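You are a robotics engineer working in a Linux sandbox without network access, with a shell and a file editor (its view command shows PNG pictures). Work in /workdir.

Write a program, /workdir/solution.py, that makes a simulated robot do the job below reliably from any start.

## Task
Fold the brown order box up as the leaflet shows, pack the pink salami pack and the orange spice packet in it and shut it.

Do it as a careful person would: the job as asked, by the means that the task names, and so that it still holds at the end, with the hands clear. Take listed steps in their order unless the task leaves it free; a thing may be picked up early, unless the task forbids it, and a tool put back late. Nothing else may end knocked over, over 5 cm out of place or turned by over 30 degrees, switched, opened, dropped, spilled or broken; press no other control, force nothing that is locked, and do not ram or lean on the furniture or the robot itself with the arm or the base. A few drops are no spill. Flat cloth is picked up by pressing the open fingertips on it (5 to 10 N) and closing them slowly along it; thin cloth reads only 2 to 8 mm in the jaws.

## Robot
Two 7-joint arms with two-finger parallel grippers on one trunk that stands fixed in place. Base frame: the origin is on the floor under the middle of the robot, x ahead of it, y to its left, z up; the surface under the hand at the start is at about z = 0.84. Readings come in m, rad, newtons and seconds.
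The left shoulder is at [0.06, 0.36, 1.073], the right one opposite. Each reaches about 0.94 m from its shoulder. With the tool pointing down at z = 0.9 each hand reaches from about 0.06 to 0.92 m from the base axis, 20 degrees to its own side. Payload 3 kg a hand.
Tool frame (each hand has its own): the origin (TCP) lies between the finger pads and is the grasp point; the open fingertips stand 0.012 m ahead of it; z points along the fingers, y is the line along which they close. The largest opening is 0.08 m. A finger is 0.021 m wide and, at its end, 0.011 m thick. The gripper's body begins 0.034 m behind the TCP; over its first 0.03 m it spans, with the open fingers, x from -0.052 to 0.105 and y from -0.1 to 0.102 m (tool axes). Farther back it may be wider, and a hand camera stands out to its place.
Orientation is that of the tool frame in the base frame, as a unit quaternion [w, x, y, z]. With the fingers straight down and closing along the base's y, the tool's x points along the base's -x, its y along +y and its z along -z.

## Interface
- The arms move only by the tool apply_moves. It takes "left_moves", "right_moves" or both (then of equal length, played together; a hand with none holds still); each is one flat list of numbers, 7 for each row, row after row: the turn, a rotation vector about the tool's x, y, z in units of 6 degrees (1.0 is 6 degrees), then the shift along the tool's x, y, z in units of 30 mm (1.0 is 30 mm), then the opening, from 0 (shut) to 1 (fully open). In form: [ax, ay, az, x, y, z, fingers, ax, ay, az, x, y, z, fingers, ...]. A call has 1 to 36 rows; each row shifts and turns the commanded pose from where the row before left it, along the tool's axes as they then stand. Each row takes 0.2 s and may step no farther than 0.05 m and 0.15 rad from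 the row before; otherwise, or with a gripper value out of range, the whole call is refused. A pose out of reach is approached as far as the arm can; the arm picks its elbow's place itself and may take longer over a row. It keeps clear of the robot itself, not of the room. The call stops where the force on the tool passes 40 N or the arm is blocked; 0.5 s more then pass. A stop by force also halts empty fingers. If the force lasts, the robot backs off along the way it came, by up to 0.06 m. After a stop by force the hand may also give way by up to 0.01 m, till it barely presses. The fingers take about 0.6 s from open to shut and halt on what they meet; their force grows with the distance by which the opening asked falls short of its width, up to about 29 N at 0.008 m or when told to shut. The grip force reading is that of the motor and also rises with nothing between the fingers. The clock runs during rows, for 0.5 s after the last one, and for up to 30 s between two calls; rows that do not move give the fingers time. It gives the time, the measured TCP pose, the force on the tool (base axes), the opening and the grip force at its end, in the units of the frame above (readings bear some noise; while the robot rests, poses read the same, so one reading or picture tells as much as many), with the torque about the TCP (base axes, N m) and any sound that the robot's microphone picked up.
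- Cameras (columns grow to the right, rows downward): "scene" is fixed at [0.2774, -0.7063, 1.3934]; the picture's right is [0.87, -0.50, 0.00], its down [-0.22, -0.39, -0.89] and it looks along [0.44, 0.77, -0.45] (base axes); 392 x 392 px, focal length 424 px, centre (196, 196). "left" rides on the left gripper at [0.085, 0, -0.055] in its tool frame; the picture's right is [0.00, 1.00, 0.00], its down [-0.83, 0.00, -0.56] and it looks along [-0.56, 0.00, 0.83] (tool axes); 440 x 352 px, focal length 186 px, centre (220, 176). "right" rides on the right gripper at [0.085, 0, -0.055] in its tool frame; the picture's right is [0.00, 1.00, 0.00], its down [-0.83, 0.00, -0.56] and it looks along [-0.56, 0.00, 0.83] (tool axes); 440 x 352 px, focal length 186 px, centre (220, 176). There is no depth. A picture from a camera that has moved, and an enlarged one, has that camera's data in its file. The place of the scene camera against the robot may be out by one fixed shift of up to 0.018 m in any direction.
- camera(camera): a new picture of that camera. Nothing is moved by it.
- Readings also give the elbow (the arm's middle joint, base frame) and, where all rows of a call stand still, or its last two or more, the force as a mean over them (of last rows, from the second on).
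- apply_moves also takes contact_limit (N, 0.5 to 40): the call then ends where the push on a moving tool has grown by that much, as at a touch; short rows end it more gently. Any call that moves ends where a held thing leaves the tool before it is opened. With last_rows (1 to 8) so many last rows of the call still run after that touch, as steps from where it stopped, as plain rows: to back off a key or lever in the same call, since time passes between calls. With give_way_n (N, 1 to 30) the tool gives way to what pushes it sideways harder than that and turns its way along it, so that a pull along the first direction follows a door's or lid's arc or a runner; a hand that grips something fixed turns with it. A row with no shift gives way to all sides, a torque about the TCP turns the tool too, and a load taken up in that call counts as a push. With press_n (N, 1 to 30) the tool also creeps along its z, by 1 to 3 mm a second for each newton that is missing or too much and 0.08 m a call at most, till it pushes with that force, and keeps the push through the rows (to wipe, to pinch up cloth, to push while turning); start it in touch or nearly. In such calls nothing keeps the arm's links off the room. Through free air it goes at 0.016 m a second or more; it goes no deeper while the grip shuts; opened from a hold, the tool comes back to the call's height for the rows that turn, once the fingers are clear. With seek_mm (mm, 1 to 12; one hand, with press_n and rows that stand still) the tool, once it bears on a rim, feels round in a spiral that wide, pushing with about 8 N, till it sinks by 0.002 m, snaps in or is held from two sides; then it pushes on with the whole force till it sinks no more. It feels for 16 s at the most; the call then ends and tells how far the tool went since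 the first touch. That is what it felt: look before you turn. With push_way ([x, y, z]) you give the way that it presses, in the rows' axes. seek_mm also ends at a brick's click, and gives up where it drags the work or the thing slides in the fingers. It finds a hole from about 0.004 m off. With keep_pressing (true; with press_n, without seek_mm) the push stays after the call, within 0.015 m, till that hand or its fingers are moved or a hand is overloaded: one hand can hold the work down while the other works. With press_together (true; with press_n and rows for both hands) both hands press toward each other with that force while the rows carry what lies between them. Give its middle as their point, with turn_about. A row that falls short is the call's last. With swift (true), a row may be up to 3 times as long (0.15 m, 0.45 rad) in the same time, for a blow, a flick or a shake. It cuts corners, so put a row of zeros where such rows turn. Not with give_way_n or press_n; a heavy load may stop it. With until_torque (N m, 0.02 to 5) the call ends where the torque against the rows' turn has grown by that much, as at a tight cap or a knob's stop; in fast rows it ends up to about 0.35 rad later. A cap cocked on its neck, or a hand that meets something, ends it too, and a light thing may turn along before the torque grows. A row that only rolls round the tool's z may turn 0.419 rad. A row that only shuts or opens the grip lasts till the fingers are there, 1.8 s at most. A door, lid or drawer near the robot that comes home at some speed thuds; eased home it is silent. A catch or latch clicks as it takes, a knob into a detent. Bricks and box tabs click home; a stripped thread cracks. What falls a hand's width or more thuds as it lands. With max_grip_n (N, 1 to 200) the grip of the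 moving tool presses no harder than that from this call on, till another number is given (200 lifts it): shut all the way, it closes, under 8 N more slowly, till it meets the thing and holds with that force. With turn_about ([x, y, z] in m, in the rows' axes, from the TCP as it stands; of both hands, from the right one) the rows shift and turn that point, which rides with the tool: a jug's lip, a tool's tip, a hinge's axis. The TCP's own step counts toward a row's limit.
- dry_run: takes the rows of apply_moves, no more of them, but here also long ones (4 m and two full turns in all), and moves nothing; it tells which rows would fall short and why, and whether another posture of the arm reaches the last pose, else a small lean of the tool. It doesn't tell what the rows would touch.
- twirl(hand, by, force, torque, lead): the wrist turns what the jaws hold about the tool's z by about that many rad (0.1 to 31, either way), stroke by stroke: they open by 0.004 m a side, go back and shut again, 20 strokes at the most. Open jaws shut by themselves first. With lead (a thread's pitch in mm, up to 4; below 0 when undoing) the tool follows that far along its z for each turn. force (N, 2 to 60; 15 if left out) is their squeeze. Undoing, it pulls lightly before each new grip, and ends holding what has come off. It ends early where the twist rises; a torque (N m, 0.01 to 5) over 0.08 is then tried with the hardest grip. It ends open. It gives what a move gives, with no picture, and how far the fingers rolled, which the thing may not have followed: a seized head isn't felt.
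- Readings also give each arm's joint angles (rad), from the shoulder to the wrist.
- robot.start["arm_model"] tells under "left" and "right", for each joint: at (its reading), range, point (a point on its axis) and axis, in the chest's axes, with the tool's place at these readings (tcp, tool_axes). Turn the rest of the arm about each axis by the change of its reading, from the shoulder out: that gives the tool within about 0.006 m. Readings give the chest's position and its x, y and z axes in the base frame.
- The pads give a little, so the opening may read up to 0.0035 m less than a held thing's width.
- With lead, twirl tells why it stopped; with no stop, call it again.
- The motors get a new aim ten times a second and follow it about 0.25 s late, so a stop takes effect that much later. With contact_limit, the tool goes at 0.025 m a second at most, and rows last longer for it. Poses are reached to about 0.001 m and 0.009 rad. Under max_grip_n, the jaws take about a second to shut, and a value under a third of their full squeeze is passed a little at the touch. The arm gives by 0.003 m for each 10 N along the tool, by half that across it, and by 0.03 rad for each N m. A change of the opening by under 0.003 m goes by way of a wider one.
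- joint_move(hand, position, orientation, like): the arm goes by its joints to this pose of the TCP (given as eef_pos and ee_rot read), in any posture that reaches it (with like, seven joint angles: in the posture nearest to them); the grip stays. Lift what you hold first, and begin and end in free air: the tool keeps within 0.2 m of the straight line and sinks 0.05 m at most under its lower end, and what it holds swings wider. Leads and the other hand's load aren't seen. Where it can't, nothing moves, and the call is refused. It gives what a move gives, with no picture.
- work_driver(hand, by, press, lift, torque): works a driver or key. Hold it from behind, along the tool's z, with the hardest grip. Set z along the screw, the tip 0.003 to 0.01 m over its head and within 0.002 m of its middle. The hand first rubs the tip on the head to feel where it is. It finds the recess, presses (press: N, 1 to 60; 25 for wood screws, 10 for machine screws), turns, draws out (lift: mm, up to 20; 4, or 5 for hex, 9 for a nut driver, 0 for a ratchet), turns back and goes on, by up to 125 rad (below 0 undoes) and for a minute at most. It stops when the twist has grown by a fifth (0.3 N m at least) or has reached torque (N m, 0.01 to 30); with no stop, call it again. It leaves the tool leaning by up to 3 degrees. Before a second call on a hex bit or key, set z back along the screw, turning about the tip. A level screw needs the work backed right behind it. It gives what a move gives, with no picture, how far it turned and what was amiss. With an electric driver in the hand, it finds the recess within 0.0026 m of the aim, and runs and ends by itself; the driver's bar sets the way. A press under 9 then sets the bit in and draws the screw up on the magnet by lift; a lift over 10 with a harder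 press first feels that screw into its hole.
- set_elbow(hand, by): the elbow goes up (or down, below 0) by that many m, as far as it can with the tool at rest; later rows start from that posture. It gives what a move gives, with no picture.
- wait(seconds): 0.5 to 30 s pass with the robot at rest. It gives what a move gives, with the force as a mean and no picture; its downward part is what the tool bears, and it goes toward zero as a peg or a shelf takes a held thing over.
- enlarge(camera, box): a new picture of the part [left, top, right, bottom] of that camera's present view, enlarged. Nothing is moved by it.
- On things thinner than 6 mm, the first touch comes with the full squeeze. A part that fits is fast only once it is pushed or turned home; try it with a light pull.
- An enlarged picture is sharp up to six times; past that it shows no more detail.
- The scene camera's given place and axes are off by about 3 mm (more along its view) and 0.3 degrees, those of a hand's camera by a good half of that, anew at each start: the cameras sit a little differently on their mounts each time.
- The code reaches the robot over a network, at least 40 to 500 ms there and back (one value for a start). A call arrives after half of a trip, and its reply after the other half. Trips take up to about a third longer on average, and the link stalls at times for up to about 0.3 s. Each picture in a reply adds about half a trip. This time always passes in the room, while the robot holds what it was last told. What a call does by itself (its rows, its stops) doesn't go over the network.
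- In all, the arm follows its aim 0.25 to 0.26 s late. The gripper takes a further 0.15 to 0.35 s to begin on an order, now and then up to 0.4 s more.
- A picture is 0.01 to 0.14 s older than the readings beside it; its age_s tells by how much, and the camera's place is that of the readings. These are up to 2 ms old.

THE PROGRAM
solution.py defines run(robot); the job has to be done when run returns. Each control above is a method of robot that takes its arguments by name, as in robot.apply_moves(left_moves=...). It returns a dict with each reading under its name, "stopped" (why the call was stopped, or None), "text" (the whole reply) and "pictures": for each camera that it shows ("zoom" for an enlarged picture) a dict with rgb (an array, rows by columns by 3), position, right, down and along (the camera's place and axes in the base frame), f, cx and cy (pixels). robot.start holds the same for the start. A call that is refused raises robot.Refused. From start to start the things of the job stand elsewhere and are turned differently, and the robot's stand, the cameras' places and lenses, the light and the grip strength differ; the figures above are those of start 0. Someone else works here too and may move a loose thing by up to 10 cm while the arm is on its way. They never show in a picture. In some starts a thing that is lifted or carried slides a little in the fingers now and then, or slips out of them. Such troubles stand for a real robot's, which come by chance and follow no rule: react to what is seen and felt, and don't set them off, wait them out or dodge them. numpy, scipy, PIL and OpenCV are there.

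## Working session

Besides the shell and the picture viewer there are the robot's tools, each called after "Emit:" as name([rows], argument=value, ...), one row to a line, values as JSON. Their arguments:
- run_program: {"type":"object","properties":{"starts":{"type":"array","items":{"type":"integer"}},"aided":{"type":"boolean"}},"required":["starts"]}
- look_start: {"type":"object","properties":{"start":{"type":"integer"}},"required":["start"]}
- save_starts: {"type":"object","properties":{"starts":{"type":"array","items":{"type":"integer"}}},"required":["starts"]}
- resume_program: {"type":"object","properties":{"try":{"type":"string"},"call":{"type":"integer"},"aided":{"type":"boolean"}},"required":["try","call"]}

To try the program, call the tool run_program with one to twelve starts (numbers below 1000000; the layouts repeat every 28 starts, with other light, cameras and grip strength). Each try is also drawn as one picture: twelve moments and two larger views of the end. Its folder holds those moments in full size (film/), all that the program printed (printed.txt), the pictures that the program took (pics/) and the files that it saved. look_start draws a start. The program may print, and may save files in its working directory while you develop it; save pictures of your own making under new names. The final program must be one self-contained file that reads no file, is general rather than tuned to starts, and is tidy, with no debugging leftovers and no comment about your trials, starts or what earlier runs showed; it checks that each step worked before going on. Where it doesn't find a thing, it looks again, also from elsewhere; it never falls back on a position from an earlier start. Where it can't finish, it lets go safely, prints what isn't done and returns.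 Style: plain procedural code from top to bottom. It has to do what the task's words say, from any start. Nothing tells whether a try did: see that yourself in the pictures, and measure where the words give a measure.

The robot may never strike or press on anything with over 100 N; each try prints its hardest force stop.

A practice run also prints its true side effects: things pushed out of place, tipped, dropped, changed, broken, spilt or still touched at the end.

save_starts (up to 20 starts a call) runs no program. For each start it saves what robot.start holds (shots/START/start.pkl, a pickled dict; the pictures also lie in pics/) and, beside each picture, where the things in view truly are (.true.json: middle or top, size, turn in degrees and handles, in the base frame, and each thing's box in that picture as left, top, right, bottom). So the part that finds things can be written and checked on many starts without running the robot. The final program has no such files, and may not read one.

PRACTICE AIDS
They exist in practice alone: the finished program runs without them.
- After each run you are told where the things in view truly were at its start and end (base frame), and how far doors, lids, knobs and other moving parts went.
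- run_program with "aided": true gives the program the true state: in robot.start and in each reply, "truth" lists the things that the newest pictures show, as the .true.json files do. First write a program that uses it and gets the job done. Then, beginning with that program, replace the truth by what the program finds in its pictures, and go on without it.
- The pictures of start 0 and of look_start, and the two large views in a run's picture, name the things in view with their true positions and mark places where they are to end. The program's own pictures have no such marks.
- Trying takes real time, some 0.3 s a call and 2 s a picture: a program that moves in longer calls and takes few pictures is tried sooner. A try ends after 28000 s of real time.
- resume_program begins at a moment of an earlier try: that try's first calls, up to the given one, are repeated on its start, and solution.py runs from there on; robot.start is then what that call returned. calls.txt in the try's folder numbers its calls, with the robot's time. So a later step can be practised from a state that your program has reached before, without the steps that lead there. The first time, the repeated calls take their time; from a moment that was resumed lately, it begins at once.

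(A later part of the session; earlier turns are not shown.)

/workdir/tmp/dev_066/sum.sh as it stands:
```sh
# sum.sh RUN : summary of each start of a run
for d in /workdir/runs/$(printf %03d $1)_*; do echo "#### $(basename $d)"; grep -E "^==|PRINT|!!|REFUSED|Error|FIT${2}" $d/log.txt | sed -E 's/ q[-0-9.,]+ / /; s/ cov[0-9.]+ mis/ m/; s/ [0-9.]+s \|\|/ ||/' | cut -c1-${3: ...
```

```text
truly, at the start (base frame, m): brown order box middle [0.618, 0.208, 0.841], turned -53.0 degrees; pink salami pack middle [0.68, -0.15, 0.853], turned 89.0 degrees; brown order box inside top [0.621, 0.211, 0.843], turned -53.0 degrees; orange spice packet middle [0.599, -0.138, 0.852], turned 80.0 degrees; brown order box left outer wall middle [0.547, 0.304, 0.841], turned to -0.0 degrees (shut 90.0, open 0.0); brown order box left back ear middle [0.616, 0.338, 0.841], turned to 0.0 degrees (shut 90.0, open 0.0); small steel tray middle [0.64, -0.147, 0.846], turned 85.0 degrees; brown order box left wall top middle [0.527, 0.331, 0.841], turned to -0.0 degrees (shut 90.0, open 0.0); brown order box back wall middle [0.68, 0.254, 0.841], turned to -0.0 degrees (shut 90.0, open 0.0); brown order box left front ear middle [0.495, 0.247, 0.841], turned to -0.0 degrees (shut 90.0, open 0.0); brown order box left inner wall middle [0.507, 0.357, 0.841], turned to -0.0 degrees (shut 90.0, open 0.0); brown order box left lid wing middle [0.681, 0.378, 0.841], turned to 0.0 degrees (shut 90.0, open 0.0); brown order box front wall middle [0.556, 0.162, 0.841], turned to 0.0 degrees (shut 90.0, open 0.0); brown order box lid middle [0.74, 0.299, 0.841], turned to -0.0 degrees (shut 90.0, open 0.0); brown order box right back ear middle [0.741, 0.169, 0.841], turned to 0.0 degrees (shut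 90.0, open 0.0); brown order box right outer wall middle [0.689, 0.113, 0.841], turned to -0.0 degrees (shut 90.0, open 0.0)
truly, at the end (base frame, m): brown order box middle [0.581, 0.19, 0.841], turned -89.0 degrees; brown order box right wall top middle [0.583, 0.105, 0.903], turned to 88.2 degrees (shut 90.0, open 0.0); brown order box left wall top middle [0.579, 0.275, 0.903], turned to 87.0 degrees (shut 90.0, open 0.0); brown order box right outer wall middle [0.583, 0.101, 0.872], turned to 89.5 degrees (shut 90.0, open 0.0); brown order box right inner wall middle [0.583, 0.108, 0.873], turned to 91.2 degrees (shut 90.0, open 0.0); brown order box left outer wall middle [0.579, 0.278, 0.872], turned to 89.5 degrees (shut 90.0, open 0.0); brown order box left inner wall middle [0.579, 0.271, 0.873], turned to 92.3 degrees (shut 90.0, open 0.0); brown order box lid middle [0.583, 0.19, 0.9], turned to 93.0 degrees (shut 90.0, open 0.0); small steel tray middle [0.64, -0.147, 0.846], turned 85.0 degrees; brown order box front wall middle [0.535, 0.189, 0.872], turned to 90.7 degrees (shut 90.0, open 0.0); order box leaflet middle [0.877, -0.165, 0.973], turned -90.0 degrees
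truly, parts that move: brown order box left outer wall turns from 90 (shut) to 0 (open) degrees: -0 at the start, -1.5 to 90.4 on the way, 89.5 at the end; brown order box left back ear turns from 90 (shut) to 0 (open) degrees: 0 at the start, -3.2 to 159.3 on the way, 89.3 at the end; brown order box left wall top turns from 90 (shut) to 0 (open) degrees: -0 at the start, -0.1 to 91 on the way, 87 at the end; brown order box back wall turns from 90 (shut) to 0 (open) degrees: -0 at the start, -0 to 138 on the way, 89.8 at the end; brown order box left front ear turns from 90 (shut) to 0 (open) degrees: -0 at the start, -23.4 to 171.1 on the way, 89.3 at the end; brown order box left inner wall turns from 90 (shut) to 0 (open) degrees: -0 at the start, -0.1 to 109.5 on the way, 92.3 at the end; brown order box left lid wing turns from 90 (shut) to 0 (open) degrees: 0 at the start, 0 to 172 on the way, 91.3 at the end; brown order box front wall turns from 90 (shut) to 0 (open) degrees: 0 at the start, 0 to 147.1 on the way, 90.7 at the end
build_right_side: the side wall did not come up
shut_lid: the left hand was stopped: stopped in row 1 (left hand): the held thing left the tool; the commanded pose is now the measured one
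The box is folded, packed and shut.

start 20: the program ran to its end; ended at 986 s after 837 calls; force stops 0; side effects: none; picture: runs/067_start20/film.png
truly, at the start (base frame, m): brown order box middle [0.639, 0.192, 0.841], turned -93.0 degrees; pink salami pack middle [0.704, -0.237, 0.853], turned 81.0 degrees; brown order box inside top [0.643, 0.192, 0.843], turned -93.0 degrees; orange spice packet middle [0.625, -0.213, 0.852], turned 72.0 degrees; small steel tray middle [0.665, -0.228, 0.846], turned 77.0 degrees; brown order box front wall middle [0.562, 0.196, 0.841], turned to 0.0 degrees (shut 90.0, open 0.0); order box leaflet middle [0.877, -0.215, 0.973], turned -90.0 degrees; brown order box left front ear middle [0.569, 0.301, 0.841], turned to -0.0 degrees (shut 90.0, open 0.0); brown order box right front ear middle [0.558, 0.091, 0.841], turned to -0.0 degrees (shut 90.0, open 0.0); brown order box left outer wall middle [0.645, 0.311, 0.841], turned to -0.0 degrees (shut 90.0, open 0.0); brown order box left wall top middle [0.647, 0.345, 0.841], turned to -0.0 degrees (shut 90.0, open 0.0); brown order box right outer wall middle [0.632, 0.073, 0.841], turned to -0.0 degrees (shut 90.0, open 0.0); brown order box left inner wall middle [0.649, 0.378, 0.841], turned to -0.0 degrees (shut 90.0, open 0.0); brown order box back wall middle [0.716, 0.188, 0.841], turned to -0.0 degrees (shut 90.0, open 0.0); brown order box left back ear middle [0.72, 0.293, 0.841], turned to 0.0 degrees (shut 90.0, open 0.0); brown order box right wall top middle [0.631, 0.039, 0.841], turned to -0.0 degrees (shut 90.0, open 0.0)
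truly, at the end (base frame, m): brown order box middle [0.578, 0.194, 0.841], turned -87.0 degrees; brown order box right wall top middle [0.582, 0.108, 0.902], turned to 91.1 degrees (shut 90.0, open 0.0); brown order box left wall top middle [0.574, 0.279, 0.902], turned to 91.5 degrees (shut 90.0, open 0.0); brown order box right outer wall middle [0.582, 0.105, 0.872], turned to 89.5 degrees (shut 90.0, open 0.0); brown order box left outer wall middle [0.574, 0.282, 0.872], turned to 89.5 degrees (shut 90.0, open 0.0); brown order box right inner wall middle [0.582, 0.112, 0.873], turned to 88.2 degrees (shut 90.0, open 0.0); brown order box left inner wall middle [0.574, 0.275, 0.873], turned to 87.9 degrees (shut 90.0, open 0.0); brown order box lid middle [0.58, 0.194, 0.9], turned to 93.7 degrees (shut 90.0, open 0.0); brown order box front wall middle [0.532, 0.192, 0.872], turned to 91.2 degrees (shut 90.0, open 0.0); small steel tray middle [0.665, -0.228, 0.846], turned 77.0 degrees; order box leaflet middle [0.877, -0.215, 0.973], turned -90.0 degrees
truly, parts that move: brown order box front wall turns from 90 (shut) to 0 (open) degrees: 0 at the start, -0.5 to 148.7 on the way, 91.2 at the end; brown order box left front ear turns from 90 (shut) to 0 (open) degrees: -0 at the start, -24.4 to 165.6 on the way, 89.4 at the end; brown order box right front ear turns from 90 (shut) to 0 (open) degrees: -0 at the start, -24.4 to 171 on the way, 89.3 at the end; brown order box left outer wall turns from 90 (shut) to 0 (open) degrees: -0 at the start, -1.5 to 90.3 on the way, 89.5 at the end; brown order box left wall top turns from 90 (shut) to 0 (open) degrees: -0 at the start, -0 to 94.2 on the way, 91.5 at the end; brown order box right outer wall turns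 from 90 (shut) to 0 (open) degrees: -0 at the start, -0.2 to 90.4 on the way, 89.5 at the end; brown order box left inner wall turns from 90 (shut) to 0 (open) degrees: -0 at the start, -0 to 111 on the way, 87.9 at the end; brown order box back wall turns from 90 (shut) to 0 (open) degrees: -0 at the start, -0 to 138.2 on the way, 89.2 at the end
pack_spice: the fingers did not get down beside the spice packet
The box is folded, packed and shut.

start 24: the program ran to its end; ended at 925 s after 919 calls; force stops 0; side effects: none; picture: runs/067_start24/film.png
truly, at the start (base frame, m): brown order box middle [0.679, 0.269, 0.841], turned -87.0 degrees; pink salami pack middle [0.675, -0.131, 0.853], turned 68.0 degrees; brown order box inside top [0.683, 0.269, 0.843], turned -87.0 degrees; orange spice packet middle [0.604, -0.09, 0.852], turned 59.0 degrees; small steel tray middle [0.639, -0.113, 0.846], turned 64.0 degrees; brown order box front wall middle [0.603, 0.265, 0.841], turned to 0.0 degrees (shut 90.0, open 0.0); brown order box left front ear middle [0.599, 0.37, 0.841], turned to -0.0 degrees (shut 90.0, open 0.0); order box leaflet middle [0.877, -0.115, 0.973], turned -90.0 degrees; brown order box right front ear middle [0.609, 0.16, 0.841], turned to -0.0 degrees (shut 90.0, open 0.0); brown order box right inner wall middle [0.688, 0.083, 0.841], turned to -0.0 degrees (shut 90.0, open 0.0); brown order box left outer wall middle [0.674, 0.388, 0.841], turned to -0.0 degrees (shut 90.0, open 0.0); brown order box right wall top middle [0.686, 0.116, 0.841], turned to -0.0 degrees (shut 90.0, open 0.0); brown order box right outer wall middle [0.685, 0.15, 0.841], turned to -0.0 degrees (shut 90.0, open 0.0); brown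 order box left wall top middle [0.673, 0.421, 0.841], turned to -0.0 degrees (shut 90.0, open 0.0); brown order box left inner wall middle [0.671, 0.454, 0.841], turned to -0.0 degrees (shut 90.0, open 0.0); brown order box back wall middle [0.756, 0.272, 0.841], turned to -0.0 degrees (shut 90.0, open 0.0)
truly, at the end (base frame, m): brown order box middle [0.578, 0.185, 0.841], turned -89.0 degrees; brown order box right wall top middle [0.58, 0.099, 0.903], turned to 88.5 degrees (shut 90.0, open 0.0); brown order box left wall top middle [0.576, 0.27, 0.903], turned to 87.7 degrees (shut 90.0, open 0.0); brown order box right outer wall middle [0.58, 0.096, 0.872], turned to 89.5 degrees (shut 90.0, open 0.0); brown order box left outer wall middle [0.576, 0.273, 0.872], turned to 89.5 degrees (shut 90.0, open 0.0); brown order box right inner wall middle [0.58, 0.103, 0.873], turned to 90.8 degrees (shut 90.0, open 0.0); brown order box left inner wall middle [0.576, 0.266, 0.873], turned to 91.6 degrees (shut 90.0, open 0.0); small steel tray middle [0.639, -0.113, 0.846], turned 64.0 degrees; brown order box lid middle [0.58, 0.185, 0.9], turned to 93.4 degrees (shut 90.0, open 0.0); brown order box front wall middle [0.532, 0.184, 0.872], turned to 91.0 degrees (shut 90.0, open 0.0); order box leaflet middle [0.877, -0.115, 0.973], turned -90.0 degrees
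truly, parts that move: brown order box front wall turns from 90 (shut) to 0 (open) degrees: 0 at the start, -0.1 to 148.4 on the way, 91 at the end; brown order box left front ear turns from 90 (shut) to 0 (open) degrees: -0 at the start, -23.2 to 167.4 on the way, 89.3 at the end; brown order box right front ear turns from 90 (shut) to 0 (open) degrees: -0 at the start, -22.8 to 166.6 on the way, 89.4 at the end; brown order box right inner wall turns from 90 (shut) to 0 (open) degrees: -0 at the start, -0 to 110 on the way, 90.8 at the end; brown order box left outer wall turns from 90 (shut) to 0 (open) degrees: -0 at the start, -1.4 to 90.4 on the way, 89.5 at the end; brown order box right wall top turns from 90 (shut) to 0 (open) degrees: -0 at the start, -0 to 91.6 on the way, 88.5 at the end; brown order box right outer wall turns from 90 (shut) to 0 (open) degrees: -0 at the start, -0.2 to 90.4 on the way, 89.5 at the end; brown order box left wall top turns from 90 (shut) to 0 (open) degrees: -0 at the start, -0 to 91.1 on the way, 87.7 at the end
build_right_side: the side wall did not come up
The box is folded, packed and shut.

start 27: the program ran to its end; ended at 1177 s after 903 calls; force stops 0; side effects: none; picture: runs/067_start27/film.png
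truly, at the start (base frame, m): brown order box middle [0.614, 0.18, 0.841], turned -77.0 degrees; pink salami pack middle [0.618, -0.15, 0.853], turned -100.0 degrees; brown order box inside top [0.618, 0.181, 0.843], turned -77.0 degrees; orange spice packet middle [0.696, -0.175, 0.852], turned -109.0 degrees; small steel tray middle [0.657, -0.16, 0.846], turned -104.0 degrees; brown order box right inner wall middle [0.655, -0.002, 0.841], turned to -0.0 degrees (shut 90.0, open 0.0); brown order box left inner wall middle [0.574, 0.361, 0.841], turned to -0.0 degrees (shut 90.0, open 0.0); brown order box left wall top middle [0.581, 0.329, 0.841], turned to -0.0 degrees (shut 90.0, open 0.0); brown order box left outer wall middle [0.588, 0.296, 0.841], turned to -0.0 degrees (shut 90.0, open 0.0); brown order box right front ear middle [0.564, 0.061, 0.841], turned to -0.0 degrees (shut 90.0, open 0.0); brown order box right wall top middle [0.648, 0.031, 0.841], turned to -0.0 degrees (shut 90.0, open 0.0); brown order box left back ear middle [0.665, 0.299, 0.841], turned to 0.0 degrees (shut 90.0, open 0.0); brown order box left front ear middle [0.518, 0.266, 0.841], turned to -0.0 degrees (shut 90.0, open 0.0); brown order box right outer wall middle [0.64, 0.064, 0.841], turned to -0.0 degrees (shut 90.0, open 0.0); brown order box left lid wing middle [0.741, 0.31, 0.841], turned to 0.0 degrees (shut 90.0, open 0.0); brown order box back wall middle [0.69, 0.197, 0.841], turned to -0.0 degrees (shut 90.0, open 0.0)
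truly, at the end (base frame, m): brown order box middle [0.589, 0.178, 0.841], turned -91.0 degrees; pink salami pack middle [0.602, 0.178, 0.852], turned -91.0 degrees; brown order box inside top [0.593, 0.178, 0.843], turned -91.0 degrees; orange spice packet middle [0.598, 0.181, 0.869], turned -92.0 degrees; brown order box left lid wing middle [0.594, 0.254, 0.928], turned to 93.0 degrees (shut 90.0, open 0.0); brown order box right lid wing middle [0.592, 0.102, 0.928], turned to 93.0 degrees (shut 90.0, open 0.0); brown order box left wall top middle [0.591, 0.263, 0.902], turned to 90.9 degrees (shut 90.0, open 0.0); brown order box right wall top middle [0.588, 0.093, 0.902], turned to 91.0 degrees (shut 90.0, open 0.0); brown order box left outer wall middle [0.591, 0.267, 0.872], turned to 89.5 degrees (shut 90.0, open 0.0); brown order box right outer wall middle [0.588, 0.09, 0.872], turned to 89.5 degrees (shut 90.0, open 0.0); brown order box left inner wall middle [0.591, 0.26, 0.873], turned to 88.5 degrees (shut 90.0, open 0.0); brown order box right inner wall middle [0.588, 0.097, 0.873], turned to 88.4 degrees (shut 90.0, open 0.0); brown order box tuck flap middle [0.56, 0.179, 0.973], turned to 68.4 degrees (shut 90.0, open 0.0); brown order box lid middle [0.611, 0.178, 0.94], turned to 32.1 degrees (shut 90.0, open 0.0); small steel tray middle [0.657, -0.16, 0.846], turned -104.0 degrees; brown order box front wall middle [0.541, 0.179, 0.872], turned to 86.4 degrees (shut 90.0, open 0.0)
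truly, parts that move: brown order box right inner wall turns from 90 (shut) to 0 (open) degrees: -0 at the start, -0 to 109.7 on the way, 88.4 at the end; brown order box left inner wall turns from 90 (shut) to 0 (open) degrees: -0 at the start, -0 to 106.5 on the way, 88.5 at the end; brown order box left wall top turns from 90 (shut) to 0 (open) degrees: -0 at the start, -0 to 94.8 on the way, 90.9 at the end; brown order box left outer wall turns from 90 (shut) to 0 (open) degrees: -0 at the start, -1.4 to 90.4 on the way, 89.5 at the end; brown order box right front ear turns from 90 (shut) to 0 (open) degrees: -0 at the start, -28.4 to 162.9 on the way, 89.3 at the end; brown order box right wall top turns from 90 (shut) to 0 (open) degrees: -0 at the start, -0 to 97.6 on the way, 91 at the end; brown order box left back ear turns from 90 (shut) to 0 (open) degrees: 0 at the start, -3.8 to 161 on the way, 89.3 at the end; brown order box left front ear turns from 90 (shut) to 0 (open) degrees: -0 at the start, -28.4 to 164.3 on the way, 89.3 at the end
shut_lid: the left hand was stopped: stopped in row 1 (left hand): the held thing left the tool; the commanded pose is now the measured one
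shut_lid: the left hand was stopped: stopped in row 1 (left hand): the held thing left the tool; the commanded pose is now the measured one
shut_lid: the left hand was stopped: stopped in row 1 (left hand): the held thing left the tool; the commanded pose is now the measured one
Not done: shut lid

start 25: the program ran to its end; ended at 913 s after 822 calls; force stops 3, the hardest at 40 N; side effects: none; picture: runs/067_start25/film.png
truly, at the start (base frame, m): brown order box middle [0.739, 0.231, 0.841], turned 35.0 degrees; pink salami pack middle [0.662, -0.193, 0.853], turned 143.0 degrees; brown order box inside top [0.737, 0.234, 0.843], turned 35.0 degrees; orange spice packet middle [0.605, -0.251, 0.852], turned 134.0 degrees; small steel tray middle [0.636, -0.223, 0.846], turned 139.0 degrees; brown order box left lid wing middle [0.571, 0.3, 0.841], turned to 0.0 degrees (shut 90.0, open 0.0); brown order box left back ear middle [0.61, 0.233, 0.841], turned to 0.0 degrees (shut 90.0, open 0.0); brown order box lid middle [0.653, 0.356, 0.841], turned to -0.0 degrees (shut 90.0, open 0.0); brown order box back wall middle [0.695, 0.294, 0.841], turned to -0.0 degrees (shut 90.0, open 0.0); brown order box left outer wall middle [0.641, 0.163, 0.841], turned to -0.0 degrees (shut 90.0, open 0.0); brown order box left wall top middle [0.613, 0.144, 0.841], turned to -0.0 degrees (shut 90.0, open 0.0); brown order box tuck flap middle [0.612, 0.415, 0.841], turned to -0.0 degrees (shut 90.0, open 0.0); brown order box left inner wall middle [0.586, 0.125, 0.841], turned to -0.0 degrees (shut 90.0, open 0.0); order box leaflet middle [0.877, -0.165, 0.973], turned -90.0 degrees; brown order box left front ear middle [0.695, 0.109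, 0.841], turned to -0.0 degrees (shut 90.0, open 0.0); brown order box right lid wing middle [0.734, 0.412, 0.841], turned to 0.0 degrees (shut 90.0, open 0.0)
truly, at the end (base frame, m): brown order box middle [0.586, 0.183, 0.841], turned -90.0 degrees; pink salami pack middle [0.662, -0.193, 0.853], turned 143.0 degrees; brown order box inside top [0.59, 0.183, 0.843], turned -90.0 degrees; orange spice packet middle [0.605, -0.251, 0.852], turned 134.0 degrees; brown order box left lid wing middle [0.658, 0.261, 0.947], turned to 91.2 degrees (shut 90.0, open 0.0); brown order box right wall top middle [0.586, 0.098, 0.902], turned to 91.7 degrees (shut 90.0, open 0.0); brown order box right lid wing middle [0.66, 0.107, 0.947], turned to 91.2 degrees (shut 90.0, open 0.0); brown order box left wall top middle [0.585, 0.269, 0.902], turned to 92.3 degrees (shut 90.0, open 0.0); brown order box right front ear middle [0.559, 0.098, 0.871], turned to 89.3 degrees (shut 90.0, open 0.0); brown order box right outer wall middle [0.586, 0.095, 0.872], turned to 89.5 degrees (shut 90.0, open 0.0); brown order box left back ear middle [0.615, 0.269, 0.872], turned to 89.3 degrees (shut 90.0, open 0.0); brown order box tuck flap middle [0.729, 0.185, 0.976], turned to -1.0 degrees (shut 90.0, open 0.0); brown order box right inner wall middle [0.586, 0.102, 0.873], turned to 87.6 degrees (shut 90.0, open 0.0); brown order box left outer wall middle [0.585, 0.272, 0.872], turned to 89.5 degrees (shut 90.0, open 0.0); brown order box right back ear middle [0.616, 0.099, 0.872], turned to 89.3 degrees (shut 90.0, open 0.0); brown order box left inner wall middle [0.585, 0.265, 0.873], turned to 87.0 degrees (shut 90.0, open 0.0)
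truly, parts that move: brown order box left lid wing turns from 90 (shut) to 0 (open) degrees: 0 at the start, -0.1 to 172 on the way, 91.2 at the end; brown order box left back ear turns from 90 (shut) to 0 (open) degrees: 0 at the start, -3.1 to 161.3 on the way, 89.3 at the end; brown order box lid turns from 90 (shut) to 0 (open) degrees: -0 at the start, -96.4 to 17 on the way, -44.1 at the end; brown order box back wall turns from 90 (shut) to 0 (open) degrees: -0 at the start, -0.1 to 137.9 on the way, 83.7 at the end; brown order box left outer wall turns from 90 (shut) to 0 (open) degrees: -0 at the start, -1.4 to 90.3 on the way, 89.5 at the end; brown order box left wall top turns from 90 (shut) to 0 (open) degrees: -0 at the start, -0.1 to 94.5 on the way, 92.3 at the end; brown order box tuck flap turns from 90 (shut) to 0 (open) degrees: -0 at the start, -4.8 to 9.6 on the way, -1 at the end; brown order box left inner wall turns from 90 (shut) to 0 (open) degrees: -0 at the start, -0.1 to 110.7 on the way, 87 at the end
fold_front_wall: the left hand was stopped: stopped in row 2 (left hand): the force on the tool passed its limit at 40 N (the readings are from after the stop); the commanded pose is now the measured one
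fold_front_wall: the left hand was stopped: stopped in row 6 (right hand): the force on the tool passed its limit at 40 N (the readings are from after the stop); the commanded pose is now the measured one
prepare_left_wing: the left wing does not stay folded
prepare_left_wing: the left hand did not get hold of the wing
prepare_left_wing: the left hand did not get hold of the wing
Not done: prepare left wing, prepare tuck, pack salami, pack spice, bring lid over, shut lid

start 10: the program ran to its end; ended at 839 s after 561 calls; force stops 0; side effects: none; picture: runs/067_start10/film.png
truly, at the start (base frame, m): brown order box middle [0.712, 0.223, 0.841], turned -69.0 degrees; pink salami pack middle [0.665, -0.262, 0.853], turned -9.0 degrees; brown order box inside top [0.716, 0.225, 0.843], turned -69.0 degrees; orange spice packet middle [0.689, -0.184, 0.852], turned -18.0 degrees; brown order box left front ear middle [0.604, 0.294, 0.841], turned to -0.0 degrees (shut 90.0, open 0.0); brown order box front wall middle [0.641, 0.196, 0.841], turned to 0.0 degrees (shut 90.0, open 0.0); small steel tray middle [0.674, -0.223, 0.846], turned -13.0 degrees; brown order box left outer wall middle [0.669, 0.334, 0.841], turned to -0.0 degrees (shut 90.0, open 0.0); brown order box left wall top middle [0.657, 0.366, 0.841], turned to -0.0 degrees (shut 90.0, open 0.0); brown order box left inner wall middle [0.645, 0.397, 0.841], turned to -0.0 degrees (shut 90.0, open 0.0); brown order box right front ear middle [0.68, 0.098, 0.841], turned to -0.0 degrees (shut 90.0, open 0.0); brown order box left back ear middle [0.744, 0.349, 0.841], turned to 0.0 degrees (shut 90.0, open 0.0); brown order box right outer wall middle [0.755, 0.113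, 0.841], turned to -0.0 degrees (shut 90.0, open 0.0); brown order box back wall middle [0.784, 0.251, 0.841], turned to -0.0 degrees (shut 90.0, open 0.0); brown order box right wall top middle [0.767, 0.081, 0.841], turned to -0.0 degrees (shut 90.0, open 0.0)
truly, at the end (base frame, m): brown order box middle [0.605, 0.121, 0.841], turned -91.0 degrees; pink salami pack middle [0.665, -0.262, 0.853], turned -9.0 degrees; brown order box inside top [0.609, 0.121, 0.843], turned -91.0 degrees; orange spice packet middle [0.689, -0.184, 0.852], turned -18.0 degrees; brown order box left lid wing middle [0.669, 0.219, 0.942], turned to -1.3 degrees (shut 90.0, open 0.0); brown order box tuck flap middle [0.656, 0.12, 1.013], turned to -0.5 degrees (shut 90.0, open 0.0); brown order box left back ear middle [0.664, 0.225, 0.868], turned to -0.8 degrees (shut 90.0, open 0.0); brown order box left inner wall middle [0.607, 0.307, 0.843], turned to -0.1 degrees (shut 90.0, open 0.0); brown order box lid middle [0.667, 0.12, 0.942], turned to 31.5 degrees (shut 90.0, open 0.0); brown order box left wall top middle [0.607, 0.274, 0.842], turned to -0.1 degrees (shut 90.0, open 0.0); brown order box left front ear middle [0.552, 0.226, 0.87], turned to -16.3 degrees (shut 90.0, open 0.0); brown order box left outer wall middle [0.607, 0.24, 0.842], turned to 0.7 degrees (shut 90.0, open 0.0); brown order box back wall middle [0.663, 0.12, 0.87], turned to 68.0 degrees (shut 90.0, open 0.0); brown order box front wall middle [0.557, 0.121, 0.872], turned to 86.2 degrees (shut 90.0, open 0.0); brown order box right lid wing middle [0.666, 0.021, 0.942], turned to -0.6 degrees (shut 90.0, open 0.0); brown order box right back ear middle [0.643, 0.033, 0.876], turned to 84.2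 degrees (shut 90.0, open 0.0)
truly, parts that move: brown order box left front ear turns from 90 (shut) to 0 (open) degrees: -0 at the start, -29.9 to -0 on the way, -16.3 at the end; brown order box front wall turns from 90 (shut) to 0 (open) degrees: 0 at the start, -0.2 to 150.7 on the way, 86.2 at the end; brown order box left outer wall turns from 90 (shut) to 0 (open) degrees: -0 at the start, -1.4 to 1.5 on the way, 0.7 at the end; brown order box left wall top turns from 90 (shut) to 0 (open) degrees: -0 at the start, -0.1 to 0.1 on the way, -0.1 at the end; brown order box left inner wall turns from 90 (shut) to 0 (open) degrees: -0 at the start, -0.1 to -0 on the way, -0.1 at the end; brown order box right front ear turns from 90 (shut) to 0 (open) degrees: -0 at the start, -29.9 to 166.3 on the way, 89.5 at the end; brown order box left back ear turns from 90 (shut) to 0 (open) degrees: 0 at the start, -3.9 to 0 on the way, -0.8 at the end; brown order box right outer wall turns from 90 (shut) to 0 (open) degrees: -0 at the start, -8.6 to 90.4 on the way, 5.5 at the end
build_right_side: the side wall's tab did not click home
build_right_side: the left hand did not get hold of the tuck
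build_right_side: the back wall did not come upright
Not done: build right side, open lid wide, build left side, prepare right wing, prepare left wing, prepare tuck, pack salami, pack spice, bring lid over, shut lid

start 9: the program ran to its end; ended at 799 s after 792 calls; force stops 0; side effects: none; picture: runs/067_start9/film.png
truly, at the start (base frame, m): brown order box middle [0.627, 0.342, 0.841], turned -55.0 degrees; pink salami pack middle [0.611, -0.124, 0.853], turned -109.0 degrees; brown order box inside top [0.63, 0.344, 0.843], turned -55.0 degrees; orange spice packet middle [0.684, -0.161, 0.852], turned -118.0 degrees; brown order box left front ear middle [0.505, 0.385, 0.841], turned to -0.0 degrees (shut 90.0, open 0.0); brown order box left wall top middle [0.54, 0.467, 0.841], turned to -0.0 degrees (shut 90.0, open 0.0); brown order box left outer wall middle [0.559, 0.439, 0.841], turned to -0.0 degrees (shut 90.0, open 0.0); brown order box left inner wall middle [0.521, 0.494, 0.841], turned to -0.0 degrees (shut 90.0, open 0.0); brown order box front wall middle [0.564, 0.298, 0.841], turned to 0.0 degrees (shut 90.0, open 0.0); small steel tray middle [0.648, -0.14, 0.846], turned -113.0 degrees; brown order box left back ear middle [0.629, 0.471, 0.841], turned to 0.0 degrees (shut 90.0, open 0.0); brown order box back wall middle [0.69, 0.386, 0.841], turned to -0.0 degrees (shut 90.0, open 0.0); brown order box right front ear middle [0.625, 0.212, 0.841], turned to -0.0 degrees (shut 90.0, open 0.0); brown order box left lid wing middle [0.695, 0.51, 0.841], turned to 0.0 degrees (shut 90.0, open 0.0); brown order box right outer wall middle [0.695, 0.244, 0.841], turned to -0.0 degrees (shut 90.0, open 0.0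); brown order box lid middle [0.752, 0.429, 0.841], turned to -0.0 degrees (shut 90.0, open 0.0)
truly, at the end (base frame, m): brown order box middle [0.588, 0.231, 0.841], turned -90.0 degrees; brown order box left wall top middle [0.587, 0.316, 0.903], turned to 88.1 degrees (shut 90.0, open 0.0); brown order box right wall top middle [0.589, 0.146, 0.903], turned to 88.4 degrees (shut 90.0, open 0.0); brown order box left outer wall middle [0.587, 0.32, 0.872], turned to 89.5 degrees (shut 90.0, open 0.0); brown order box right outer wall middle [0.589, 0.143, 0.872], turned to 89.5 degrees (shut 90.0, open 0.0); brown order box left inner wall middle [0.587, 0.313, 0.873], turned to 91.2 degrees (shut 90.0, open 0.0); brown order box right inner wall middle [0.589, 0.15, 0.873], turned to 90.9 degrees (shut 90.0, open 0.0); brown order box lid middle [0.59, 0.231, 0.9], turned to 93.6 degrees (shut 90.0, open 0.0); brown order box front wall middle [0.542, 0.231, 0.872], turned to 91.2 degrees (shut 90.0, open 0.0); small steel tray middle [0.648, -0.14, 0.846], turned -113.0 degrees; order box leaflet middle [0.877, -0.065, 0.973], turned -90.0 degrees
truly, parts that move: brown order box left front ear turns from 90 (shut) to 0 (open) degrees: -0 at the start, -24.5 to 165.5 on the way, 89.4 at the end; brown order box left wall top turns from 90 (shut) to 0 (open) degrees: -0 at the start, -0.1 to 92 on the way, 88.1 at the end; brown order box left outer wall turns from 90 (shut) to 0 (open) degrees: -0 at the start, -1.4 to 90.4 on the way, 89.5 at the end; brown order box left inner wall turns from 90 (shut) to 0 (open) degrees: -0 at the start, -0 to 110.5 on the way, 91.2 at the end; brown order box front wall turns from 90 (shut) to 0 (open) degrees: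 0 at the start, -0.3 to 148.8 on the way, 91.2 at the end; brown order box left back ear turns from 90 (shut) to 0 (open) degrees: 0 at the start, -3.2 to 160.8 on the way, 89.3 at the end; brown order box back wall turns from 90 (shut) to 0 (open) degrees: -0 at the start, -0 to 138 on the way, 89.4 at the end; brown order box right front ear turns from 90 (shut) to 0 (open) degrees: -0 at the start, -24.5 to 163.4 on the way, 89.3 at the end
The box is folded, packed and shut.
```

```bash
cd /workdir; for s in 3 25; do echo "### $s"; grep -nE "^==|PRINT|FIT" runs/067_start$s/log.txt | awk '/prepare_right_wing/{f=1} f' | cut -c1-230; done
```

```text
### 3
283:== prepare_right_wing call 559 t=767.1 real 1978s
289: FIT22 r 578,180,-88.7 FW=87 BW=83 L=-51 cov0.92 mis0.24 1.2s || err 1.0,-0.8,0.3 
307: FIT23 lr 579,180,-88.6 FW=87 BW=85 L=-47 RW=98 cov0.96 mis0.17 2.6s || err 2.2,-1.3,0.4 RW+5
308:== prepare_left_wing call 608 t=832.4 real 2132s
314: FIT24 l 581,178,-88.7 FW=87 BW=85 L=-47 RW=99 cov0.94 mis0.14 1.2s || err 1.1,-2.3,0.3 L-3 RW+6
328: FIT25 l 580,178,-87.7 FW=88 BW=83 L=-43 LW=53 RW=99 cov0.93 mis0.16 1.2s || err 1.8,-2.3,0.3 RW+6
329:PRINT prepare_left_wing: the left wing does not stay folded
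338: FIT26 lr 580,179,-88.5 FW=88 BW=83 L=-44 LW=53 RW=99 cov0.95 mis0.17 1.8s || err 1.3,-1.0,-0.5 LW-41 RW+6
344: FIT27 l 580,177,-87.9 FW=88 BW=83 L=-43 LW=53 RW=100 cov0.93 mis0.15 0.9s || err 0.9,-2.6,0.1 RW+7
350:PRINT prepare_left_wing: the left hand did not get hold of the wing
360: FIT28 lr 581,178,-88.0 FW=87 BW=84 L=-44 LW=53 RW=99 cov0.95 mis0.18 1.7s || err 1.8,-1.8,0.0 LW-41 RW+6
366: FIT29 l 582,175,-87.5 FW=87 BW=83 L=-43 LW=52 RW=98 cov0.93 mis0.16 1.1s || err 1.8,-2.6,0.5 RW+5
372:PRINT prepare_left_wing: the left hand did not get hold of the wing
379:PRINT Not done: prepare left wing, prepare tuck, pack salami, pack spice, bring lid over, shut lid
380:== end call 744 t=1007.7 real 2523s
### 25
323:== prepare_right_wing call 637 t=726.9 real 1899s
329: FIT25 r 582,181,-89.5 FW=87 BW=83 L=-50 cov0.92 mis0.21 1.2s || err 0.2,1.8,0.5 
347: FIT26 lr 582,180,-89.6 FW=87 BW=84 L=-45 TF=-1 RW=93 cov0.96 mis0.14 3.0s || err 0.7,1.2,0.4 
348:== prepare_left_wing call 686 t=777.7 real 2033s
354: FIT27 l 583,181,-89.6 FW=88 BW=83 L=-45 RW=92 cov0.93 mis0.15 1.2s || err -0.6,0.0,-0.6 
368: FIT28 l 583,182,-90.1 FW=89 BW=83 L=-44 LW=53 RW=91 cov0.93 mis0.16 1.8s || err -1.0,-0.1,-0.1 
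369:PRINT prepare_left_wing: the left wing does not stay folded
378: FIT29 lr 585,183,-90.1 FW=87 BW=84 L=-44 TF=-2 LW=53 RW=91 cov0.95 mis0.15 2.5s || err 1.0,0.6,-0.1 LW-38
384: FIT30 l 585,183,-89.7 FW=88 BW=83 L=-43 TF=-2 LW=53 RW=91 cov0.93 mis0.16 0.9s || err -0.4,0.2,0.3 
390:PRINT prepare_left_wing: the left hand did not get hold of the wing
400: FIT31 lr 586,183,-90.0 FW=87 BW=83 L=-43 TF=-2 LW=53 RW=91 cov0.95 mis0.15 1.8s || err 0.6,0.8,-0.0 LW-38
406: FIT32 l 586,184,-89.5 FW=88 BW=84 L=-44 TF=-2 LW=53 RW=91 cov0.93 mis0.17 0.9s || err 0.3,0.7,0.5 
412:PRINT prepare_left_wing: the left hand did not get hold of the wing
419:PRINT Not done: prepare left wing, prepare tuck, pack salami, pack spice, bring lid over, shut lid
420:== end call 822 t=912.6 real 2359s
```

```bash
cd /workdir; awk '/== pack_salami/{f=1} f' runs/067_start11/log.txt | sed -E 's/ q[-0-9.,]+ / /' | cut -c1-220 | head -40; cat dev/fitlib.py
```

```text
== pack_salami call 643 t=673.1 real 1948s
 644 go_near:570 R 465,61,236.7 F-1,-1,0 w79.8 | FW=88 BW=82 L=-39 TF=46 LW=92 RW=91 | box -1,-1,-1
 647 pick_up:1333 R 473,48,110.1 F-0,0,-0 w79.8 | BW=82 L=-39 TF=46 LW=92 RW=91 | box -1,-1,-1
 650 pick_up:1339 R 471,47,31.3 F-1,-1,1 w61.8 | FW=88 BW=82 L=-39 TF=46 LW=92 RW=91 | box -1,-1,-1
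 652 pick_up:1340 R 471,48,25.8 F0,-0,1 w61.8 | FW=88 BW=82 L=-39 TF=46 LW=92 RW=91 | box -1,-1,-1
PRINT pack_salami: the fingers did not get down beside the salami pack
 654 ease_off:538 L -177,20,349.9 F-0,-0,0 w79.7 | FW=88 BW=82 L=-39 TF=46 LW=92 RW=91 | box -1,-1,-1
 656 let_go:1486 L -177,20,349.9 F-0,-0,-0 w79.7 | FW=88 BW=82 L=-39 TF=46 LW=92 RW=91 | box -1,-1,-1
 658 let_go:1490 L -197,20,396.7 F-0,-1,1 w79.7 | L=-39 TF=46 LW=92 | box -1,-1,-1
 660 ease_off:538 R 471,48,25.8 F-0,-0,0 w61.8 | L=-39 TF=46 LW=92 | box -1,-1,-1
 662 let_go:1486 R 471,48,26.2 F-0,-0,1 w77.8 | L=-39 TF=46 LW=92 | box -1,-1,-1
 664 let_go:1490 R 466,49,207.3 F-1,-0,-0 w77.9 | TF=46 LW=92 RW=91 | box -1,-1,-1
 666 go_near:570 L -175,20,347.4 F0,-0,0 w79.7 | FW=88 BW=82 L=-39 TF=46 LW=92 RW=91 | box -1,-1,-1
 669 go_near:570 R 178,21,350.5 F0,-0,1 w77.9 | L=-39 TF=46 LW=92 RW=91 | box -1,-1,-1
 FIT24 lr 596,182,-91.7 FW=87 BW=82 L=-37 TF=46 LW=93 RW=88 cov0.95 mis0.18 2.0s || err 1.6,-0.8,0.3 
 673 go_near:570 R 464,64,238.4 F1,0,0 w77.9 | FW=88 BW=82 L=-39 TF=46 LW=92 RW=91 | box -1,-2,-0
 676 pick_up:1333 R 449,77,108.6 F0,-1,-0 w77.9 | BW=82 L=-39 TF=46 LW=92 RW=91 | box -1,-2,-0
 679 pick_up:1339 R 447,79,31.1 F0,-0,-0 w62.1 | L=-39 TF=46 LW=92 RW=91 | box -1,-2,-0
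 681 pick_up:1340 R 447,79,24.4 F-0,0,-0 w62.2 | L=-39 TF=46 LW=92 RW=91 | box -1,-2,-0
PRINT pack_salami: the fingers did not get down beside the salami pack
 683 ease_off:538 L -175,19,347.2 F-0,-0,0 w79.7 | L=-39 TF=46 LW=92 RW=91 | box -1,-2,-0
 685 let_go:1486 L -175,19,347.2 F-0,0,0 w79.7 | L=-39 TF=46 LW=92 RW=91 | box -1,-2,-0
 687 let_go:1490 L -196,19,393.8 F-0,-1,0 w79.7 | L=-39 TF=46 LW=92 RW=91 | box -1,-1,-0
 689 ease_off:538 R 448,79,24.4 F0,-0,0 w61.8 | L=-39 TF=46 LW=92 RW=91 | box -1,-1,-0
 691 let_go:1486 R 447,79,24.9 F-0,-0,1 w77.9 | L=-39 TF=46 LW=92 RW=91 | box -1,-1,-0
 693 let_go:1490 R 443,78,206.7 F-0,-0,-0 w77.9 | TF=46 LW=92 RW=91 | box -1,-2,-0
 695 go_near:570 L -176,18,348.5 F0,-0,0 w79.7 | FW=88 BW=82 L=-39 TF=46 LW=92 RW=91 | box -1,-2,-0
 698 go_near:570 R 178,18,347.1 F-0,1,-0 w77.9 | L=-39 TF=46 LW=92 RW=91 | box -1,-2,-0
 FIT25 lr 596,182,-91.7 FW=87 BW=81 L=-37 TF=46 LW=93 RW=88 cov0.95 mis0.17 2.7s || err 1.3,-0.9,0.3 RW-3
 702 go_near:570 R 438,94,243.6 F-0,-0,0 w77.9 | FW=88 BW=82 L=-39 TF=46 LW=92 RW=91 | box -1,-2,-0
 705 pick_up:1333 R 453,79,107.5 F-1,0,0 w77.9 | BW=82 L=-39 TF=46 LW=92 RW=91 | box -1,-1,-0
 708 pick_up:1339 R 446,77,31.8 F-0,-1,0 w61.8 | L=-39 TF=46 LW=92 RW=91 | box -1,-1,-0
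 710 pick_up:1340 R 447,78,23.7 F0,-1,0 w61.7 | L=-39 TF=46 LW=92 RW=91 | box -1,-1,-0
PRINT pack_salami: the fingers did not get down beside the salami pack
 712 ease_off:538 L -177,19,348.3 F0,0,0 w79.7 | L=-39 TF=46 LW=92 RW=91 | box -1,-1,-0
 714 let_go:1486 L -177,19,348.4 F-0,0,-0 w79.7 | L=-39 TF=46 LW=92 RW=91 | box -1,-1,-0
 716 let_go:1490 L -196,18,394.7 F0,0,0 w79.7 | L=-39 TF=46 LW=92 RW=91 | box -1,-1,-0
 718 ease_off:538 R 447,78,23.8 F0,-0,0 w61.6 | L=-39 TF=46 LW=92 RW=91 | box -1,-1,-0
 720 let_go:1486 R 447,78,24.2 F0,-0,1 w77.7 | L=-39 TF=46 LW=92 RW=91 | box -1,-1,-0
 722 let_go:1490 R 443,80,208.2 F0,-0,-1 w77.7 | TF=46 LW=92 RW=91 | box -1,-2,-0
import sys,time,glob,pickle
exec(''.join(open(f).read()+'\n' for f in sorted(glob.glob('/workdir/dev/p[1-2]_*.py'))))
def short(name):
    if isinstance(name, str): return {'front wall': 'FW', 'back wall': 'BW', 'lid': 'L', 'tuck': 'TF'}.get(name, name)
    return 'LR'[name[1] > 0] + {'front ear': 'FE', 'back ear': 'BE', 'wing': 'W', 'outer wall': 'OW', 'wall top': 'WT', 'inner wall': 'IW'}[name[0]]
def load_fit(run,k=0):
    d=pickle.load(open(glob.glob(f'/workdir/runs/{run:03d}_*/fit{k:03d}.pkl')[0],'rb')) if not isinstance(run,str) else pickle.load(open(run,'rb'))
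    scene.clear();scene.update(d['scene']);state.clear();state.update(d['before']);done.clear();done.update(d['done']);reading.update(d['reading'])
    d['V']=[make_view(p,h) for p,h in d['views']]
    return d
def overlay(d,guess,colour=(0,255,0),sc=2,ims=None):
    out=[]
    for i,(v,(p,h)) in enumerate(zip(d['V'],d['views'])):
        im=cv2.resize(p['rgb'],None,fx=sc,fy=sc,interpolation=cv2.INTER_CUBIC) if ims is None else ims[i]
        if guess:
          for name,(axes,origin) in panel_frames(guess).items():
            o=PANELS[name][3]; c=project(v,np.c_[o,np.full(len(o),1.5)]@axes.T+origin,guess)
            cv2.polylines(im,[np.round(((c+.5)*sc-.5)*8).astype(np.int32)],True,colour,1,cv2.LINE_AA,3)
        out.append(im)
    return out
def save(ims,cols=2,name='/workdir/tmp/a.png',crop=None):
    if crop: ims=[i[crop[1]:crop[3],crop[0]:crop[2]] for i in ims]
    ims=list(ims)
    while len(ims)%cols: ims.append(ims[0]*0)
    cv2.imwrite(name,np.vstack([np.hstack(ims[i:i+cols]) for i in range(0,len(ims),cols)])[...,::-1])
def errs(d,lim=2.5):
    t=d['true'];e=''
    if 'x' in t: e=f"{state['x'] - t['x']:.1f},{state['y'] - t['y']:.1f},{(state['yaw'] - t['yaw'] + 180) % 360 - 180:.1f} "
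    return e+' '.join(f'{short(n)}{state[n] - t[n]:+.0f}' for n in CREASES if n in t and abs(state[n] - t[n]) > lim and n not in done)
```

```bash
cd /workdir; ls runs/067_start11/pics | tail -20; sed -n 645,655p runs/067_start11/calls.txt | cut -c1-250
```

```text
709_scene.json
709_scene.png
710_right.json
710_right.png
712_scene.json
712_scene.png
714_scene.json
714_scene.png
716_scene.json
716_scene.png
718_scene.json
718_scene.png
720_scene.json
720_scene.png
722_scene.json
722_scene.png
724_scene.json
724_scene.png
726_scene.json
726_scene.png
645 678.8 s camera
646 679.0 s camera
647 684.2 s apply_moves
648 684.3 s camera
649 684.4 s camera
650 686.0 s apply_moves
651 686.1 s camera
652 687.4 s apply_moves
653 687.5 s camera
654 688.2 s apply_moves
655 688.3 s camera
```

View /workdir/runs/067_start11/film.png

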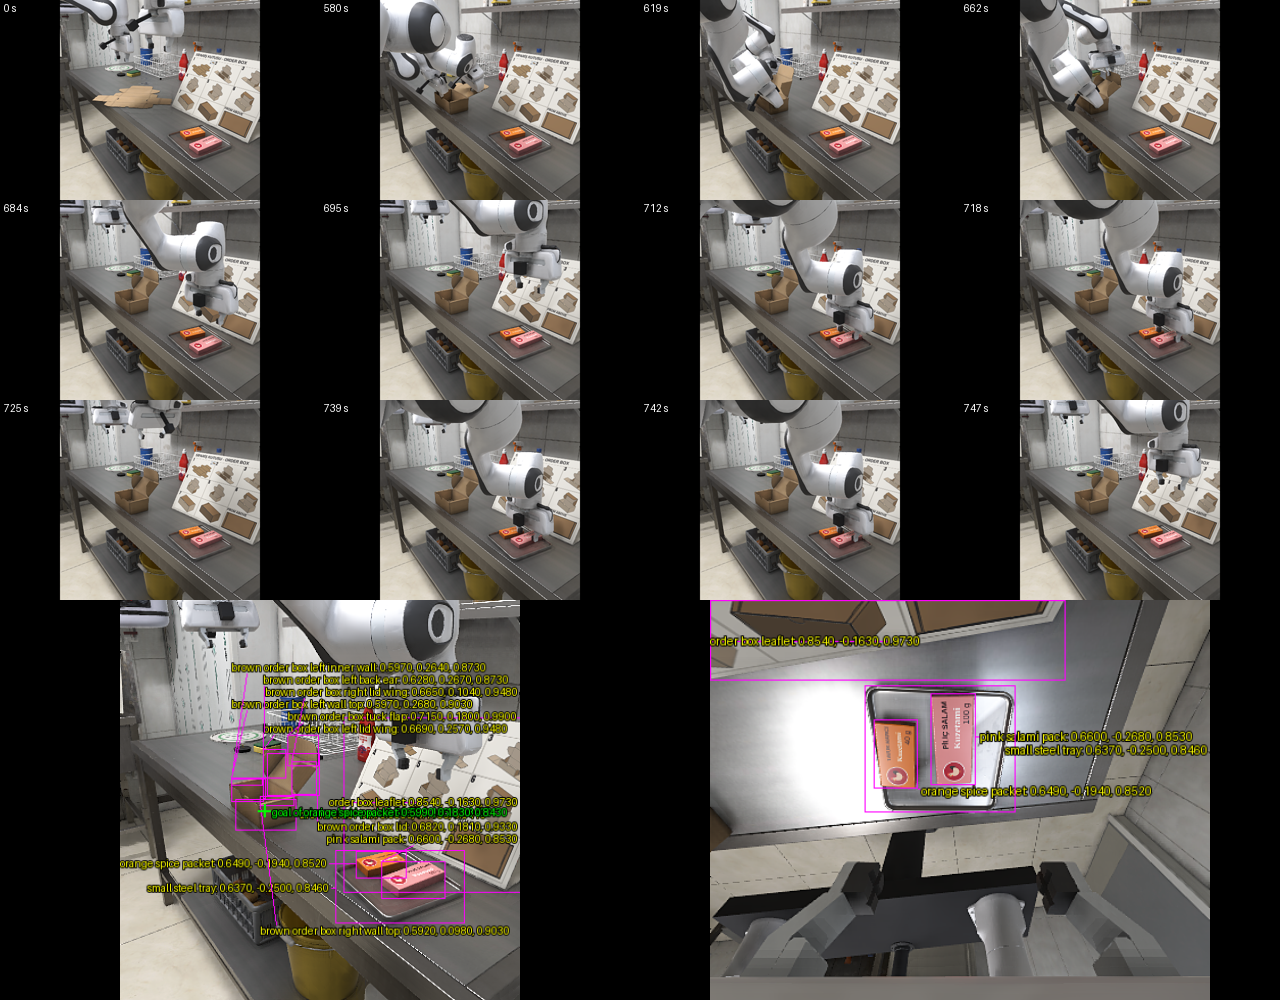

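```bash
cd /workdir; ls runs/067_start11/pics | grep -E "^(6[4-9]|70|71)" | grep -v scene | grep png | tr '\n' ' '; ls runs/067_start11/film; cat dev/mont.py
```

```text
642_left.png 645_right.png 649_right.png 652_right.png 671_left.png 674_right.png 678_right.png 681_right.png 700_left.png 703_right.png 707_right.png 710_right.png 00_0s.png
01_580s.png
02_619s.png
03_662s.png
04_684s.png
05_695s.png
06_712s.png
07_718s.png
08_725s.png
09_739s.png
10_742s.png
11_747s.png
import sys
from PIL import Image
# mont.py out cols scale rot files...
out,cols,sc,rot=sys.argv[1],int(sys.argv[2]),float(sys.argv[3]),int(sys.argv[4])
ims=[Image.open(f).convert('RGB').rotate(rot if ('scene' not in f) else 0) for f in sys.argv[5:]]
w=int(max(i.width for i in ims)*sc);h=int(max(i.height for i in ims)*sc)
W=Image.new('RGB',(w*cols,h*((len(ims)+cols-1)//cols)))
for k,i in enumerate(ims): W.paste(i.resize((int(i.width*sc),int(i.height*sc)),Image.LANCZOS),(w*(k%cols),h*(k//cols)))
W.save(out)
```

```bash
cd /workdir/runs/067_start11/pics; python3 /workdir/dev/mont.py /workdir/tmp/a.png 3 1.2 0 649_right.png 652_right.png 678_right.png 681_right.png 707_right.png 710_right.png
```

```text
(no output)
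```

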